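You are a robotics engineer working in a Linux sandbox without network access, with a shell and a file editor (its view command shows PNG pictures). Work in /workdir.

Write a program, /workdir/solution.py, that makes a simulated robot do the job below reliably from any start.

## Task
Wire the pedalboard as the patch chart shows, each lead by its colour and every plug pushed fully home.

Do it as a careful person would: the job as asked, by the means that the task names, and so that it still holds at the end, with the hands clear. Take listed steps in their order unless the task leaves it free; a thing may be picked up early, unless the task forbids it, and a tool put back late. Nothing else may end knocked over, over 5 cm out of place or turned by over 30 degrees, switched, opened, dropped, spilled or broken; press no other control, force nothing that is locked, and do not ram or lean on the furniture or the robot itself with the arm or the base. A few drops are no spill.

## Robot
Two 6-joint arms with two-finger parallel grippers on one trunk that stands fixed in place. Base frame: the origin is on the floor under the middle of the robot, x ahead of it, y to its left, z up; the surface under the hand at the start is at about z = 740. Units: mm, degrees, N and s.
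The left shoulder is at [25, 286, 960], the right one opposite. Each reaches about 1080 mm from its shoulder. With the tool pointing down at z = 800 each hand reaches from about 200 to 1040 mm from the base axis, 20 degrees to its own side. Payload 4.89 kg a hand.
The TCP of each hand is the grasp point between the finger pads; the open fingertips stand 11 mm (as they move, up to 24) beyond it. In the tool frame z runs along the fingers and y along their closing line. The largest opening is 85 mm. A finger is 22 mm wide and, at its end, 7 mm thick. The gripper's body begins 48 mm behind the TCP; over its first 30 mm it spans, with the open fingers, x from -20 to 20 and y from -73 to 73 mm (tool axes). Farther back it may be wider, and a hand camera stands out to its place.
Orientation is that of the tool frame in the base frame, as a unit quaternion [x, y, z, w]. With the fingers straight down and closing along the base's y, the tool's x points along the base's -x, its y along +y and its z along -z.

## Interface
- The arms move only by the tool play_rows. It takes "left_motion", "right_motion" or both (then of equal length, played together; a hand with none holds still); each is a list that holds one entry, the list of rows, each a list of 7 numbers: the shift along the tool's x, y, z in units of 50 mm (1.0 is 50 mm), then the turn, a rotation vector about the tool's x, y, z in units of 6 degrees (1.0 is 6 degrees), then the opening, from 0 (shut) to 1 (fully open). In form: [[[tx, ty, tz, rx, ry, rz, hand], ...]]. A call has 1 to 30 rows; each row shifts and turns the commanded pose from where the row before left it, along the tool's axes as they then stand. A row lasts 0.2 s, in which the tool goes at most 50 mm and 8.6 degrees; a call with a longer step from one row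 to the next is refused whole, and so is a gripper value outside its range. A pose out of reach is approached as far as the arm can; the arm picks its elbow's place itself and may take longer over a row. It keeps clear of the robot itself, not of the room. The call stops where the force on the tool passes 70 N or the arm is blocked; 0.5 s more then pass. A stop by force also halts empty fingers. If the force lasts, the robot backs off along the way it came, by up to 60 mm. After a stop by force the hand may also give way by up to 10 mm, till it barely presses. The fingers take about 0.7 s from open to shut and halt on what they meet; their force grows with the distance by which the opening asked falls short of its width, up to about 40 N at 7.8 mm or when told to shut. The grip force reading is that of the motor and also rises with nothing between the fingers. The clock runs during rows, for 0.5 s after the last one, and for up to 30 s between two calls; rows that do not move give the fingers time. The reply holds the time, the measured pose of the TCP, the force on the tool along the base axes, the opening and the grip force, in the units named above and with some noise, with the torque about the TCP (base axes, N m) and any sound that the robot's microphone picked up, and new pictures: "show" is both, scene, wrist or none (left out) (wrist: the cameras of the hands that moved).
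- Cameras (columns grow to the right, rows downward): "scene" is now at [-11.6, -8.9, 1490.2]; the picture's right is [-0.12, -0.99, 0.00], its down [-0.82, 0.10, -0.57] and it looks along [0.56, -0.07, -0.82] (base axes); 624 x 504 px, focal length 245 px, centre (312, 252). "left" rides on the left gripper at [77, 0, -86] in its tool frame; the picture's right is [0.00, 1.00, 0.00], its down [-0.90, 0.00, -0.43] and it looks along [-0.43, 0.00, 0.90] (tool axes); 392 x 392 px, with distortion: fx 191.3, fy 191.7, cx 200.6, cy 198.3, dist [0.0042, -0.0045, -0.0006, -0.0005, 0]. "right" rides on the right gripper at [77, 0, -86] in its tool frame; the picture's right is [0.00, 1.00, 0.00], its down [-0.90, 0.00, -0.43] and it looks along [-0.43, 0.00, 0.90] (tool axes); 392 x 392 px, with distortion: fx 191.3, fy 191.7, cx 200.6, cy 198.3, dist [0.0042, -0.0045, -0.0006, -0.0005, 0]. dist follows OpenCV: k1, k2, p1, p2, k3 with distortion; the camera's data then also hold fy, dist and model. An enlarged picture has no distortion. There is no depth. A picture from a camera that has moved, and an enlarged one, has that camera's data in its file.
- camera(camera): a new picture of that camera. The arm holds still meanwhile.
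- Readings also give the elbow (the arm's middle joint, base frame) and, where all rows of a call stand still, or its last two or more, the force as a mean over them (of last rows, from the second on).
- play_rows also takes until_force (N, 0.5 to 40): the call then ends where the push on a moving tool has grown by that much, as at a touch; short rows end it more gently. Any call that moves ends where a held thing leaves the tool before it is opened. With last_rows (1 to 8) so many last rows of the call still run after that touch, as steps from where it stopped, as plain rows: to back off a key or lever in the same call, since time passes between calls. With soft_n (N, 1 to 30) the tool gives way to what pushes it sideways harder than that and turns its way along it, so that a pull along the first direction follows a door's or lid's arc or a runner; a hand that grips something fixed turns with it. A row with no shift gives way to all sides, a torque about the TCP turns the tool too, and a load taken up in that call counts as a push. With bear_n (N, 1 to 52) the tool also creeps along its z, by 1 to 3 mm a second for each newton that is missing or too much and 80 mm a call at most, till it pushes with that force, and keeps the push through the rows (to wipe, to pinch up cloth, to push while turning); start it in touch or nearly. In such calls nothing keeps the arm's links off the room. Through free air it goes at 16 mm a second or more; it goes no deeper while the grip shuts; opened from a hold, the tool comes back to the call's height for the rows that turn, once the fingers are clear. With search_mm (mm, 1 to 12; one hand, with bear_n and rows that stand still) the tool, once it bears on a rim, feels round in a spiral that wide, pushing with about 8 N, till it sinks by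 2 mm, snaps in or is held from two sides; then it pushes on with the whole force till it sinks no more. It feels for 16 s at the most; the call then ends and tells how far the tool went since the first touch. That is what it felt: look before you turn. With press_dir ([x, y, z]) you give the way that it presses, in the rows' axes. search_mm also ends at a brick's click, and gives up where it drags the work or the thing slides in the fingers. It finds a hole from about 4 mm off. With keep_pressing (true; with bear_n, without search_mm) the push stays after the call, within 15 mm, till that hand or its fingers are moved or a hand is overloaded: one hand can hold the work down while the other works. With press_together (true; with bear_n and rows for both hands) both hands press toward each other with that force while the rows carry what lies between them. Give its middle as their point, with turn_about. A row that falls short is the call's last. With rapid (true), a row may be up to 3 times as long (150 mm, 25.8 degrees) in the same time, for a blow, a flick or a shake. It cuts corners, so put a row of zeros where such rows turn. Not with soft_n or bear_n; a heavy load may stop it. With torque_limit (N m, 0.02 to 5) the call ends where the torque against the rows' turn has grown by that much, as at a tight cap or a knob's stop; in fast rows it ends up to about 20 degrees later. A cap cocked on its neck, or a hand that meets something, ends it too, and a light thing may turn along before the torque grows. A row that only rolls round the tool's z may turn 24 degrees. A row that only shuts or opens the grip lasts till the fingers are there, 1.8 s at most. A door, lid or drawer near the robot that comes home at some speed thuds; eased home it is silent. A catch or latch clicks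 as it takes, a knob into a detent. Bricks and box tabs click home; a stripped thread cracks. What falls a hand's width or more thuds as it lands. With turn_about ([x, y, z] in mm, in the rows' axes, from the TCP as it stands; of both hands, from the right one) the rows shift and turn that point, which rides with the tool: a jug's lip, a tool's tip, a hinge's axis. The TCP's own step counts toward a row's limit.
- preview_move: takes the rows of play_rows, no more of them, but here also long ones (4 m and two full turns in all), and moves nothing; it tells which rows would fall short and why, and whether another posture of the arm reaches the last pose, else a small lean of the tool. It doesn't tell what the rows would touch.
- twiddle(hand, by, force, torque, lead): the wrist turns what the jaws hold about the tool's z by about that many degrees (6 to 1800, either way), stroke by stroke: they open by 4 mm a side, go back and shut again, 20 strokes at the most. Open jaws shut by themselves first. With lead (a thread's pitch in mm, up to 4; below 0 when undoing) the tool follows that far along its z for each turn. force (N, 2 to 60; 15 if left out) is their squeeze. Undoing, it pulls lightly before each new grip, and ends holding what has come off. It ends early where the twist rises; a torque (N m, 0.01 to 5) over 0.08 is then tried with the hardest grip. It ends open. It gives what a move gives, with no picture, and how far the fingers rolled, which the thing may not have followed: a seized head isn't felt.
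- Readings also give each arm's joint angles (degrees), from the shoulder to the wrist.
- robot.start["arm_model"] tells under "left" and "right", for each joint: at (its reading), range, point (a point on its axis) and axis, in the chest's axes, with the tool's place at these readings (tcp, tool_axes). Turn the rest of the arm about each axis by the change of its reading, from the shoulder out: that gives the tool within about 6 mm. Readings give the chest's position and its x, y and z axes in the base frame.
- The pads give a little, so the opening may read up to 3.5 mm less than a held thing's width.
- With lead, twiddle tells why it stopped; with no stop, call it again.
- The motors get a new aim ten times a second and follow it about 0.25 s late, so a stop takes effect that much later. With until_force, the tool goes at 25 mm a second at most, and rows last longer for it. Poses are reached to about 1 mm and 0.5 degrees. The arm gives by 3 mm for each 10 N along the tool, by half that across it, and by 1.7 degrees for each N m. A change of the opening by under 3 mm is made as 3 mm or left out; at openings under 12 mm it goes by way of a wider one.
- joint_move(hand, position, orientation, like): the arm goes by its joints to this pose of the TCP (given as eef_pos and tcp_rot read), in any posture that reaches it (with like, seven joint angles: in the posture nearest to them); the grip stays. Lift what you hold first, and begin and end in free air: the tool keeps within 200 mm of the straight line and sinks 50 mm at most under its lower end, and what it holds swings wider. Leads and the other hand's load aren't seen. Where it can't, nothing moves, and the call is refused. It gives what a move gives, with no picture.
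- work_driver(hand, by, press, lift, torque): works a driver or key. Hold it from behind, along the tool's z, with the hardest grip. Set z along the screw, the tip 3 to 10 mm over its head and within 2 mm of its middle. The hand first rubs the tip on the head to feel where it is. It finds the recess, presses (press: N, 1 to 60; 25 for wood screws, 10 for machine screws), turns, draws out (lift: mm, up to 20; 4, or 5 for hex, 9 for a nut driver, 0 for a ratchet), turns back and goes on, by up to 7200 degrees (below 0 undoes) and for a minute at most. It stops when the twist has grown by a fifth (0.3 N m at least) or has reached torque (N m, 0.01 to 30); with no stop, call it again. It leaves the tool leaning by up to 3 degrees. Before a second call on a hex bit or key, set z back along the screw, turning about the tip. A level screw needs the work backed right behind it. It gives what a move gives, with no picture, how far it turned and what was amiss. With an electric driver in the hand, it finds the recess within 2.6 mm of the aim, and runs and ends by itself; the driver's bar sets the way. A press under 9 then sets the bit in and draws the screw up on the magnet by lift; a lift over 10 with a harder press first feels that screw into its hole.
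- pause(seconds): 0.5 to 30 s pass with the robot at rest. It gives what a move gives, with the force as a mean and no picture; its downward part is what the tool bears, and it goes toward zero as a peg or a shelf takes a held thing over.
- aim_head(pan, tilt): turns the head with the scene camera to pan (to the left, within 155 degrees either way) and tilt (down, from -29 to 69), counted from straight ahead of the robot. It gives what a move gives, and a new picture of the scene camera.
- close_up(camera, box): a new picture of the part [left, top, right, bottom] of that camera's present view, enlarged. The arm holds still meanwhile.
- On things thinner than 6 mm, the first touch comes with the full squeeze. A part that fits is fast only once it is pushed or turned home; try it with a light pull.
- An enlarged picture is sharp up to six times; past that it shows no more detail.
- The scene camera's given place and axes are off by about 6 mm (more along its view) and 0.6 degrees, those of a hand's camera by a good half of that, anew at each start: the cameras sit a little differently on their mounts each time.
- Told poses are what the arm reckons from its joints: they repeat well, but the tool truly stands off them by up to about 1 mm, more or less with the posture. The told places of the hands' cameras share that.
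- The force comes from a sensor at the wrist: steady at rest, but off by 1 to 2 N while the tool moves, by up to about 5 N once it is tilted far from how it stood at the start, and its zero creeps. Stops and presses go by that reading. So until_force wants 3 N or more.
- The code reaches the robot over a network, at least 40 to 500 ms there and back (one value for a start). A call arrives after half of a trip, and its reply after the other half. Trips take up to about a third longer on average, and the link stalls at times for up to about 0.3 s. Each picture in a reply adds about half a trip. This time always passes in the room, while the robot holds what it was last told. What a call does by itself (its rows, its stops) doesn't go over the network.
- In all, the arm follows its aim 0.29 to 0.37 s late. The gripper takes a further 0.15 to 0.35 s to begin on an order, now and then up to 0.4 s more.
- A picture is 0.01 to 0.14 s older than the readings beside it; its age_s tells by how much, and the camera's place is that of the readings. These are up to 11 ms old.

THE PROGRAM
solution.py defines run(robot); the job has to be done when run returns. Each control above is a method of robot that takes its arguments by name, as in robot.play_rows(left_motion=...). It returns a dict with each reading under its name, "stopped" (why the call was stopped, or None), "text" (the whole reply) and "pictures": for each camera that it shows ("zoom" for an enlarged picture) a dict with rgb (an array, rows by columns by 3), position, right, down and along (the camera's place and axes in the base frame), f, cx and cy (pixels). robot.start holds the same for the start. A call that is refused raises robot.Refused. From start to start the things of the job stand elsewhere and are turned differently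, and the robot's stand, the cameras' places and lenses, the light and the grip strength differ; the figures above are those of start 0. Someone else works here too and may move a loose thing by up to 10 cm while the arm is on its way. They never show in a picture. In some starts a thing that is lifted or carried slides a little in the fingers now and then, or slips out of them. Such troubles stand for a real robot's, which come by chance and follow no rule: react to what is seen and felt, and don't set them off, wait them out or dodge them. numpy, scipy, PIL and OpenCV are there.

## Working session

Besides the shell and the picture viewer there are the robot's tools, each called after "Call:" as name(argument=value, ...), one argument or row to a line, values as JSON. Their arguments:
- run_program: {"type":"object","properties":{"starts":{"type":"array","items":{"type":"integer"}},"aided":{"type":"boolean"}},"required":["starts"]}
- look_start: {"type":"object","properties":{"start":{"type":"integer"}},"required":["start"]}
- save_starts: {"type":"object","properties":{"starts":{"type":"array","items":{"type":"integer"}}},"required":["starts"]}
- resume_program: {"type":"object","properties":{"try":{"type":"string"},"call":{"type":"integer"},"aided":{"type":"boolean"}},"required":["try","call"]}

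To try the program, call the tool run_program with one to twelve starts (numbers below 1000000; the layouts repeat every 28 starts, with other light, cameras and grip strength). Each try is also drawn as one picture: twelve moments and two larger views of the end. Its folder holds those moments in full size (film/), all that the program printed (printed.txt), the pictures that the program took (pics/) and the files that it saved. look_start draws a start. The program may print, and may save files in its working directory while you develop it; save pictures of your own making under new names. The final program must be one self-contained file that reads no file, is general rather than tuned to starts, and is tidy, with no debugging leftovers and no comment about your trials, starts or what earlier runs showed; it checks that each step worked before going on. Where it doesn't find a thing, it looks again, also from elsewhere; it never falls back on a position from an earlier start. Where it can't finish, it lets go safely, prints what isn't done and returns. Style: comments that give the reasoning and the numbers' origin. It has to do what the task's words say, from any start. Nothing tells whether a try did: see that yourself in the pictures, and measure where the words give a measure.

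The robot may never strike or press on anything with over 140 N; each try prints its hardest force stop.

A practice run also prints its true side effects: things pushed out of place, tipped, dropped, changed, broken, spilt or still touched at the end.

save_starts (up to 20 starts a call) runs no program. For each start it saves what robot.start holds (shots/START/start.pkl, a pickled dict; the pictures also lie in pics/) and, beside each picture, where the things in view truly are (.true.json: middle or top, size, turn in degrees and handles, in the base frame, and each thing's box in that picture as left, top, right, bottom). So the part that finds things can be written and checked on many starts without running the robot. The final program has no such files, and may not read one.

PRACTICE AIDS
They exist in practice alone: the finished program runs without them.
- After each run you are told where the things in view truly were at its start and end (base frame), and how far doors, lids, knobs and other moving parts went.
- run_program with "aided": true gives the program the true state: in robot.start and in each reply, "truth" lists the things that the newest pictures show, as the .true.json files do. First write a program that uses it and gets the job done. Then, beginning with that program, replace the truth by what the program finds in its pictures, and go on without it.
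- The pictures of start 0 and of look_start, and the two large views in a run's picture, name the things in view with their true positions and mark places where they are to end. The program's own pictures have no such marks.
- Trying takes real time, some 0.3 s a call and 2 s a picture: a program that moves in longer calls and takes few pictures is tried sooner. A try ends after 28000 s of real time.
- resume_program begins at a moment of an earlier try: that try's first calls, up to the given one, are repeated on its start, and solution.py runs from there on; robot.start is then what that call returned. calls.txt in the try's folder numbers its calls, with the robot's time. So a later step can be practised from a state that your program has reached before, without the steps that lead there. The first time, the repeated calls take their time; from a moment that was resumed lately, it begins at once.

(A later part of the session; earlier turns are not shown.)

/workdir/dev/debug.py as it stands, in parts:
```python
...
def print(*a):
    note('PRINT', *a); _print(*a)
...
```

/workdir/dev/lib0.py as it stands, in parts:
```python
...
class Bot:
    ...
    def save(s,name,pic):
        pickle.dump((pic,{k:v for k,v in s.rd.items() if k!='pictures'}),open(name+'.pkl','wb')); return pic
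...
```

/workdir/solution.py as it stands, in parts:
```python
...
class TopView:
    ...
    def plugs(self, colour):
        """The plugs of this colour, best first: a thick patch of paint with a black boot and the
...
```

View /workdir/runs/038_start242/film.png

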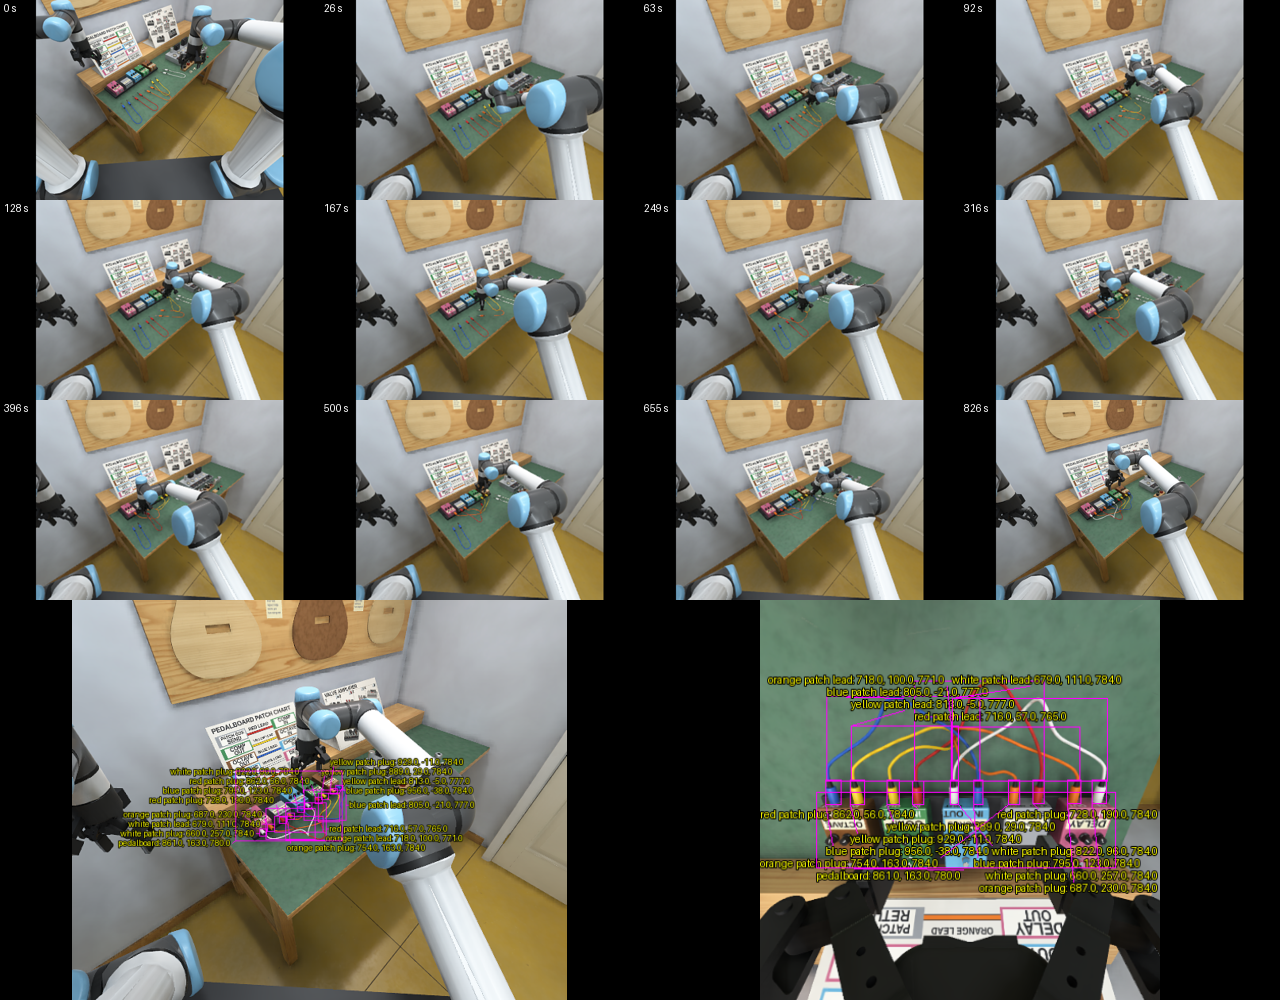

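Call:
run_program(
  starts=[248,249,250,251],
)

```text
start 248: the program ran to its end; ended at 721 s after 253 calls; force stops 0; side effects: none; picture: runs/039_start248/film.png
truly, at the start (base frame, mm): red patch lead middle [497.0, -42.0, 743.0]; red patch plug middle [570.0, 56.0, 747.0], turned -48.0 degrees; red patch plug middle [602.0, 20.0, 747.0], turned -48.0 degrees; yellow patch lead middle [622.0, -190.0, 743.0]; yellow patch plug middle [703.0, -100.0, 747.0], turned -54.0 degrees; yellow patch plug middle [732.0, -139.0, 747.0], turned -54.0 degrees; blue patch lead middle [409.0, 80.0, 743.0]; blue patch plug middle [510.0, 148.0, 747.0], turned -68.0 degrees; blue patch plug middle [528.0, 103.0, 747.0], turned -68.0 degrees; white patch lead middle [758.0, -264.0, 743.0]; white patch plug middle [836.0, -171.0, 747.0], turned -51.0 degrees; white patch plug middle [866.0, -209.0, 747.0], turned -51.0 degrees; orange patch lead middle [597.0, -101.0, 743.0]; orange patch plug middle [674.0, -7.0, 747.0], turned -51.0 degrees; orange patch plug middle [704.0, -44.0, 747.0], turned -51.0 degrees; pedalboard middle [764.0, 85.0, 780.0], turned -46.0 degrees
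truly, at the end (base frame, mm): red patch lead middle [621.0, -28.0, 761.0]; red patch plug middle [631.0, 114.0, 784.0], turned -46.0 degrees; red patch plug middle [764.0, -22.0, 784.0], turned -46.0 degrees; yellow patch lead middle [727.0, -150.0, 763.0]; yellow patch plug middle [791.0, -49.0, 784.0], turned -46.0 degrees; yellow patch plug middle [830.0, -90.0, 784.0], turned -46.0 degrees; blue patch lead middle [715.0, -95.0, 777.0]; blue patch plug middle [857.0, -117.0, 784.0], turned -46.0 degrees; blue patch plug middle [698.0, 46.0, 784.0], turned -45.0 degrees; white patch lead middle [582.0, 37.0, 781.0]; white patch plug middle [724.0, 19.0, 784.0], turned -46.0 degrees; white patch plug middle [565.0, 182.0, 784.0], turned -46.0 degrees; orange patch lead middle [541.0, 41.0, 763.0]; orange patch plug middle [591.0, 155.0, 784.0], turned -46.0 degrees; orange patch plug middle [658.0, 87.0, 784.0], turned -46.0 degrees; pedalboard middle [765.0, 85.0, 780.0], turned -46.0 degrees
All leads are plugged as the chart shows, and seen fully home.

start 249: the program ran to its end; ended at 692 s after 244 calls; force stops 0; side effects: none; picture: runs/039_start249/film.png
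truly, at the start (base frame, mm): red patch lead middle [560.0, -83.0, 745.0]; red patch plug middle [610.0, 22.0, 748.0], turned 160.0 degrees; red patch plug middle [651.0, -8.0, 747.0], turned 125.0 degrees; yellow patch lead middle [738.0, -179.0, 743.0]; yellow patch plug middle [814.0, -84.0, 747.0], turned -50.0 degrees; yellow patch plug middle [845.0, -120.0, 747.0], turned -50.0 degrees; blue patch lead middle [487.0, 79.0, 743.0]; blue patch plug middle [572.0, 165.0, 747.0], turned -56.0 degrees; blue patch plug middle [599.0, 125.0, 747.0], turned -56.0 degrees; white patch lead middle [822.0, -252.0, 743.0]; white patch plug middle [918.0, -177.0, 747.0], turned -63.0 degrees; white patch plug middle [939.0, -220.0, 747.0], turned -63.0 degrees; orange patch lead middle [674.0, -104.0, 743.0]; orange patch plug middle [759.0, -16.0, 747.0], turned -52.0 degrees; orange patch plug middle [784.0, -56.0, 747.0], turned -58.0 degrees; pedalboard middle [841.0, 83.0, 780.0], turned -44.0 degrees
truly, at the end (base frame, mm): red patch lead middle [719.0, -23.0, 776.0]; red patch plug middle [707.0, 109.0, 784.0], turned 137.0 degrees; red patch plug middle [843.0, -23.0, 784.0], turned 136.0 degrees; yellow patch lead middle [808.0, -151.0, 763.0]; yellow patch plug middle [871.0, -50.0, 784.0], turned -44.0 degrees; yellow patch plug middle [911.0, -89.0, 784.0], turned -44.0 degrees; blue patch lead middle [781.0, -95.0, 774.0]; blue patch plug middle [939.0, -116.0, 784.0], turned -45.0 degrees; blue patch plug middle [775.0, 43.0, 784.0], turned -44.0 degrees; white patch lead middle [659.0, 31.0, 776.0]; white patch plug middle [802.0, 17.0, 784.0], turned -44.0 degrees; white patch plug middle [639.0, 175.0, 784.0], turned -44.0 degrees; orange patch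 lead middle [617.0, 36.0, 763.0]; orange patch plug middle [666.0, 149.0, 784.0], turned -44.0 degrees; orange patch plug middle [734.0, 83.0, 784.0], turned -44.0 degrees; pedalboard middle [841.0, 84.0, 780.0], turned -44.0 degrees
All leads are plugged as the chart shows, and seen fully home.

start 250: the program ran to its end; ended at 852 s after 297 calls; force stops 0; side effects: none; picture: runs/039_start250/film.png
truly, at the start (base frame, mm): red patch lead middle [557.0, -55.0, 743.0]; red patch plug middle [592.0, 61.0, 747.0], turned -28.0 degrees; red patch plug middle [635.0, 38.0, 747.0], turned -28.0 degrees; yellow patch lead middle [689.0, -200.0, 744.0]; yellow patch plug middle [735.0, -92.0, 747.0], turned -36.0 degrees; yellow patch plug middle [777.0, -112.0, 747.0], turned -36.0 degrees; blue patch lead middle [468.0, 12.0, 743.0]; blue patch plug middle [502.0, 129.0, 747.0], turned -28.0 degrees; blue patch plug middle [544.0, 106.0, 747.0], turned -28.0 degrees; white patch lead middle [710.0, -237.0, 744.0]; white patch plug middle [810.0, -170.0, 747.0], turned -65.0 degrees; white patch plug middle [825.0, -201.0, 747.0], turned -63.0 degrees; orange patch lead middle [613.0, -123.0, 743.0]; orange patch plug middle [678.0, -20.0, 747.0], turned -44.0 degrees; orange patch plug middle [712.0, -54.0, 747.0], turned -44.0 degrees; patch chart middle [905.0, 240.0, 963.0], turned -44.0 degrees
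truly, at the end (base frame, mm): red patch lead middle [644.0, -24.0, 761.0]; red patch plug middle [659.0, 109.0, 784.0], turned -46.0 degrees; red patch plug middle [790.0, -29.0, 784.0], turned -47.0 degrees; yellow patch lead middle [738.0, -72.0, 783.0]; yellow patch plug middle [816.0, -56.0, 784.0], turned -47.0 degrees; yellow patch plug middle [855.0, -97.0, 784.0], turned -47.0 degrees; blue patch lead middle [756.0, -83.0, 777.0]; blue patch plug middle [881.0, -125.0, 784.0], turned -47.0 degrees; blue patch plug middle [724.0, 40.0, 784.0], turned -46.0 degrees; white patch lead middle [639.0, 31.0, 784.0]; white patch plug middle [594.0, 177.0, 784.0], turned -46.0 degrees; white patch plug middle [751.0, 13.0, 784.0], turned -46.0 degrees; orange patch lead middle [621.0, 16.0, 766.0]; orange patch plug middle [620.0, 150.0, 784.0], turned -46.0 degrees; orange patch plug middle [685.0, 81.0, 784.0], turned -46.0 degrees; pedalboard middle [792.0, 78.0, 780.0], turned -46.0 degrees
Setback: stopped beside the plug.
Setback: stopped beside the plug.
All leads are plugged as the chart shows, and seen fully home.

start 251: the program ran to its end; ended at 661 s after 250 calls; force stops 0; side effects: none; picture: runs/039_start251/film.png
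truly, at the start (base frame, mm): red patch lead middle [558.0, -46.0, 743.0]; red patch plug middle [603.0, 67.0, 747.0], turned -33.0 degrees; red patch plug middle [643.0, 41.0, 747.0], turned -33.0 degrees; yellow patch lead middle [714.0, -162.0, 743.0]; yellow patch plug middle [756.0, -48.0, 747.0], turned -32.0 degrees; yellow patch plug middle [797.0, -73.0, 747.0], turned -32.0 degrees; blue patch lead middle [450.0, 72.0, 743.0]; blue patch plug middle [537.0, 156.0, 747.0], turned -57.0 degrees; blue patch plug middle [563.0, 116.0, 747.0], turned -57.0 degrees; white patch lead middle [800.0, -256.0, 743.0]; white patch plug middle [860.0, -150.0, 747.0], turned -41.0 degrees; white patch plug middle [896.0, -181.0, 747.0], turned -41.0 degrees; orange patch lead middle [647.0, -102.0, 743.0]; orange patch plug middle [687.0, 13.0, 747.0], turned -31.0 degrees; orange patch plug middle [728.0, -12.0, 747.0], turned -31.0 degrees; patch chart middle [961.0, 253.0, 963.0], turned -45.0 degrees
truly, at the end (base frame, mm): red patch lead middle [672.0, -6.0, 761.0]; red patch plug middle [680.0, 137.0, 784.0], turned -44.0 degrees; red patch plug middle [815.0, 3.0, 784.0], turned -45.0 degrees; yellow patch lead middle [779.0, -125.0, 763.0]; yellow patch plug middle [842.0, -23.0, 784.0], turned -45.0 degrees; yellow patch plug middle [882.0, -63.0, 784.0], turned -45.0 degrees; blue patch lead middle [767.0, -72.0, 777.0]; blue patch plug middle [909.0, -90.0, 784.0], turned -45.0 degrees; blue patch plug middle [747.0, 70.0, 784.0], turned -44.0 degrees; white patch lead middle [630.0, 59.0, 781.0]; white patch plug middle [774.0, 44.0, 784.0], turned -45.0 degrees; white patch plug middle [612.0, 204.0, 784.0], turned -45.0 degrees; orange patch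 lead middle [591.0, 62.0, 763.0]; orange patch plug middle [639.0, 177.0, 784.0], turned -45.0 degrees; orange patch plug middle [706.0, 110.0, 784.0], turned -45.0 degrees; pedalboard middle [813.0, 110.0, 780.0], turned -45.0 degrees
All leads are plugged as the chart shows, and seen fully home.
```

```bash
cd /workdir && cat > dev/depth_check.py <<'EOF'
import numpy as np
# true end positions as told after runs 038 and 039: r r y y b b w w o o, then the board's middle
T = {
236:[(718,119),(848,-20),(873,-48),(912,-90),(783,49),(938,-118),(809,21),(654,188),(680,161),(744,91),(851,86)],
237:[(694,62),(830,-70),(857,-97),(898,-137),(925,-163),(762,-4),(789,-31),(627,129),(654,102),(722,36),(828,36)],
238:[(669,94),(804,-40),(831,-66),(871,-107),(898,-133),(736,27),(763,0),(601,160),(628,134),(696,67),(802,67)],
239:[(676,91),(808,-45),(835,-73),(874,-114),(901,-141),(742,23),(768,-5),(610,159),(636,132),(702,64),(809,61)],
240:[(714,38),(853,-92),(880,-118),(922,-157),(950,-183),(784,-27),(811,-53),(645,102),(673,77),(742,11),(849,14)],
241:[(670,81),(810,-47),(838,-72),(880,-111),(908,-136),(740,17),(768,-8),(600,146),(628,120),(698,56),(805,60)],
242:[(728,190),(862,56),(889,29),(929,-11),(956,-38),(795,123),(822,96),(660,257),(687,230),(754,163),(861,163)],
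243:[(680,157),(809,18),(835,-10),(873,-52),(899,-79),(744,88),(770,60),(615,227),(641,199),(705,130),(812,125)],
244:[(613,81),(744,-56),(771,-83),(810,-125),(836,-152),(679,13),(705,-15),(548,150),(573,122),(639,54),(746,51)],
245:[(656,27),(791,-106),(818,-133),(859,-173),(886,-199),(723,-40),(751,-67),(588,93),(615,66),(683,0),(789,0)],
246:[(690,3),(819,-137),(844,-165),(883,-206),(909,-234),(754,-67),(780,-95),(625,72),(651,45),(716,-25),(822,-30)],
247:[(651,27),(786,-106),(813,-133),(853,-173),(880,-200),(719,-40),(746,-67),(584,94),(611,67),(678,0),(785,0)],
248:[(631,114),(764,-22),(791,-49),(830,-90),(857,-117),(698,46),(724,19),(565,182),(591,155),(658,87),(765,85)],
249:[(707,109),(843,-23),(871,-50),(911,-89),(939,-116),(775,43),(802,17),(639,175),(666,149),(734,83),(841,84)],
250:[(659,109),(790,-29),(816,-56),(855,-97),(881,-125),(724,40),(594,177),(751,13),(620,150),(685,81),(792,78)],
251:[(680,137),(815,3),(842,-23),(882,-63),(909,-90),(747,70),(774,44),(612,204),(639,177),(706,110),(813,110)],
}
for s,p in T.items():
    p=np.array(p,float); plugs,b=p[:10],p[10]
    u=np.linalg.svd(plugs-plugs.mean(0))[2][0]; u*=np.sign(u[0]); n=np.array([-u[1],u[0]])
    d=(b-plugs)@n
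    print(s,''.join('rryybbwwoo'[k] for k in np.argsort(plugs@u)),'depth from board middle %.1f..%.1f'%(d.min(),d.max()))
EOF
python dev/depth_check.py; echo; head -5 runs/037_start235/calls.txt | cut -c1-250; echo; grep -il "thud" runs/03[789]_*/calls.txt; echo; for d in runs/03[789]_*; do n=$(grep -c Setback $d/printed.txt); [ $n -gt 0 ] && echo $d && grep Setback $d/printed.txt; done; grep -n "Setback(" solution.py; ls runs/039_start250/pics | head -20
```

```text
236 worobwryyb depth from board middle 74.3..75.1
237 worobwryyb depth from board middle 74.2..75.2
238 worobwryyb depth from board middle 74.2..75.2
239 worobwryyb depth from board middle 74.5..75.4
240 worobwryyb depth from board middle 74.3..75.3
241 worobwryyb depth from board middle 75.0..75.7
242 worobwryyb depth from board middle 74.8..75.5
243 worobwryyb depth from board middle 74.9..75.6
244 worobwryyb depth from board middle 74.6..75.9
245 worobwryyb depth from board middle 73.9..74.8
246 worobwryyb depth from board middle 74.4..75.5
247 worobwryyb depth from board middle 74.6..75.3
248 worobwryyb depth from board middle 75.0..75.8
249 worobwryyb depth from board middle 75.2..75.4
250 worobwryyb depth from board middle 74.5..75.5
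251 worobwryyb depth from board middle 74.2..75.2

1 3.4 s play_rows
2 5.1 s play_rows
3 6.6 s aim_head
4 7.1 s close_up
5 7.5 s close_up


runs/037_start235
Setback: stopped with the plug in hand.
runs/038_start242
Setback: stopped beside the plug.
Setback: the jack is not to be seen.
runs/039_start250
Setback: stopped beside the plug.
Setback: stopped beside the plug.
853:class Setback(Exception):
914:            raise Setback(f'stopped {what}')
1202:            raise Setback('it is no longer where it was')
1227:        raise Setback('it shows in another place each time')
1258:            raise Setback(f'the fingers stand {self.arm.gap} mm apart, so they have no plug')
1299:        raise Setback('another cable stays on the pin')
1342:                raise Setback('no plug is seen between the fingers')
1351:                raise Setback('the plug sits too aslant in the fingers')
1362:                raise Setback('the jack is not to be seen')
1395:        raise Setback('the pin did not go into the jack')
1403:            raise Setback('it did not go in')
1449:            raise Setback('a plug has come out of its jack')
1484:            raise Setback('the plugs could not be checked')
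1517:            raise Setback('neither the plug nor its cable can be reached')
1522:            raise Setback('the fingers missed the lead')
1569:            raise Setback('no loose plug is to be seen')
000_left.json
000_left.png
000_right.json
000_right.png
000_scene.json
000_scene.png
003_scene.json
003_scene.png
004_zoom.json
004_zoom.png
005_zoom.json
005_zoom.png
007_zoom.json
007_zoom.png
010_zoom.json
010_zoom.png
012_zoom.json
012_zoom.png
014_zoom.json
014_zoom.png
```

View /workdir/runs/039_start250/film.png

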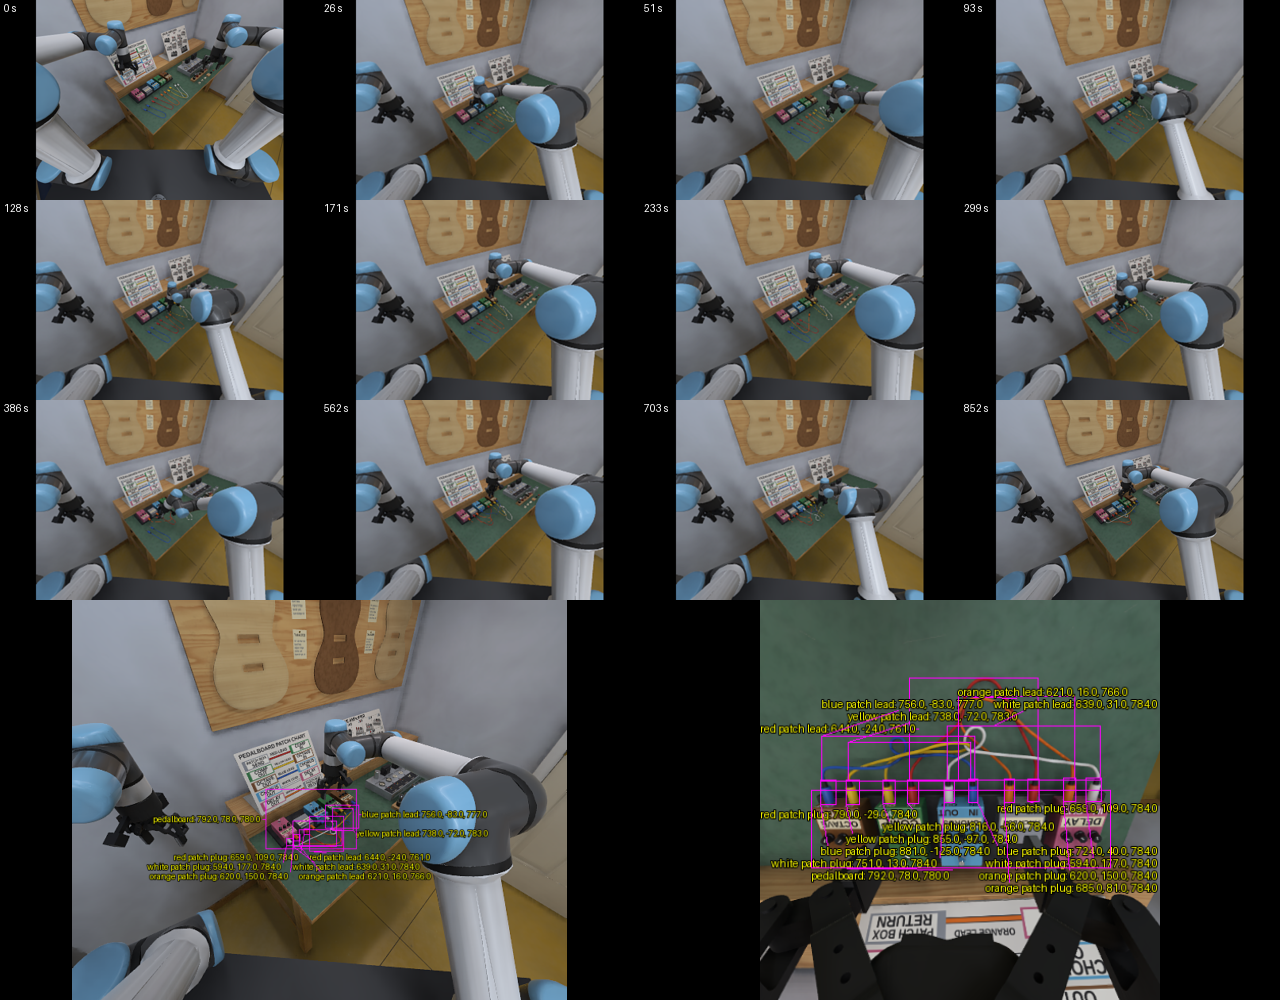

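```bash
cd /workdir && python - <<'EOF'
from PIL import Image
import glob
fs=sorted(glob.glob('runs/039_start251/pics/*_zoom.png'))[:12]
W=Image.new('RGB',(4*400,3*400))
for i,f in enumerate(fs):
    im=Image.open(f).convert('RGB'); im.thumbnail((400,400)); W.paste(im,((i%4)*400,(i//4)*400))
W.save('dev/check_251_first.png'); print(fs)
EOF
sed -n 905,916p solution.py; sed -n 1230,1260p solution.py; md5sum solution.py runs/039_start251/solution.py
```

```text
['runs/039_start251/pics/004_zoom.png', 'runs/039_start251/pics/005_zoom.png', 'runs/039_start251/pics/007_zoom.png', 'runs/039_start251/pics/010_zoom.png', 'runs/039_start251/pics/012_zoom.png', 'runs/039_start251/pics/014_zoom.png', 'runs/039_start251/pics/018_zoom.png', 'runs/039_start251/pics/020_zoom.png', 'runs/039_start251/pics/023_zoom.png', 'runs/039_start251/pics/025_zoom.png', 'runs/039_start251/pics/037_zoom.png', 'runs/039_start251/pics/038_zoom.png']
        self.pressed = []       # the jack of each plug that was pressed a further time
        self.tried = []         # each plug, as it lay, whose try didn't end in a jack
        self.catches = 0        # how often the empty hand was stopped on its way
        self.hold = None

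    # ---- moving

    def feel(self, *poses, guard, speed=200., what):
        if not self.arm.go(*poses, guard=guard, speed=speed):
            raise Setback(f'stopped {what}')

    def travel(self, tcp, heading, lean, opening=None):
        """Bring the fingers down and shut them."""
        arm, heading = self.arm, grasp.thing.heading
        back = -tool_axes(heading, grasp.lean)[:, 2]

        def pose(shift, over):
            return tool_pose(grasp.tips + shift + over * back / back[2], heading, grasp.lean)

        if grasp.entry is None:
            self.travel(*pose(grasp.aside, 85.), opening=grasp.opening)
            free = arm.force
            self.feel(pose(grasp.aside, 18.), guard=5., what='over the plug')
        else:
            self.travel(*pose(grasp.entry, 85.), opening=0.)
            free = arm.force
            self.feel(pose(grasp.entry, 17.), pose(grasp.aside, 17.), guard=8., what='between the cables')
            arm.grip(grasp.opening)
        # A finger that only grazes a neighbour gets past it at a second, firmer go.
        if not arm.go(pose(grasp.aside, 0.), speed=10., guard=5.):
            self.feel(pose(grasp.aside, 0.), speed=10., guard=9., what='beside the plug')
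        # A finger that bears on a cable would jam on it as it shuts. The arm gives 0.3 mm a newton.
        bearing = (arm.force - free)[2]
        if np.linalg.norm(grasp.aside) > 1. or bearing > 3.:
            arm.go(pose(0., 1. + 0.3 * bearing if bearing > 3. else 0.), speed=15.)
        arm.grip(0.)

    def check_grip(self):
        """Fingers that have a plug stand a barrel's width apart, less the 0.3 mm that the pads give."""
        if abs(self.arm.gap - 13.7) > 1.6:
            raise Setback(f'the fingers stand {self.arm.gap} mm apart, so they have no plug')

    def begin_hold(self, plug):
2917f7e53bda8bcf4c5d84d744c1626f  solution.py
2917f7e53bda8bcf4c5d84d744c1626f  runs/039_start251/solution.py
```

View /workdir/dev/check_251_first.png

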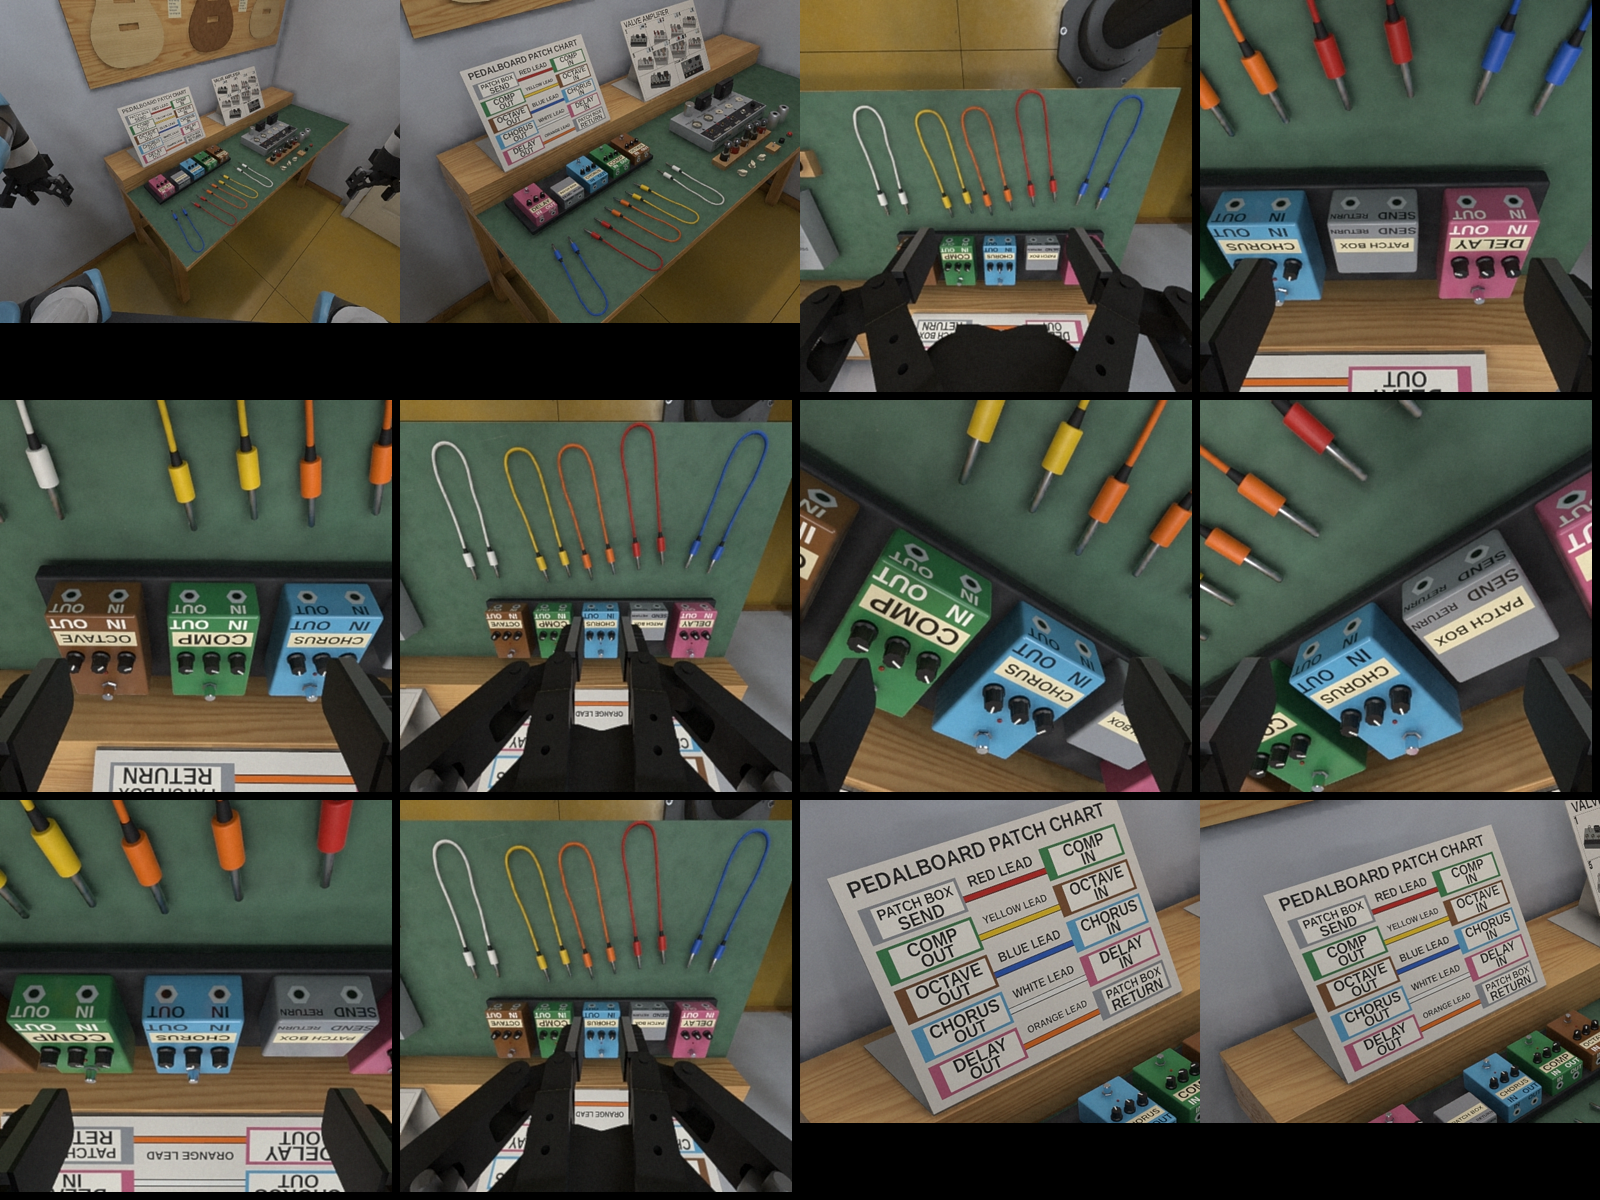

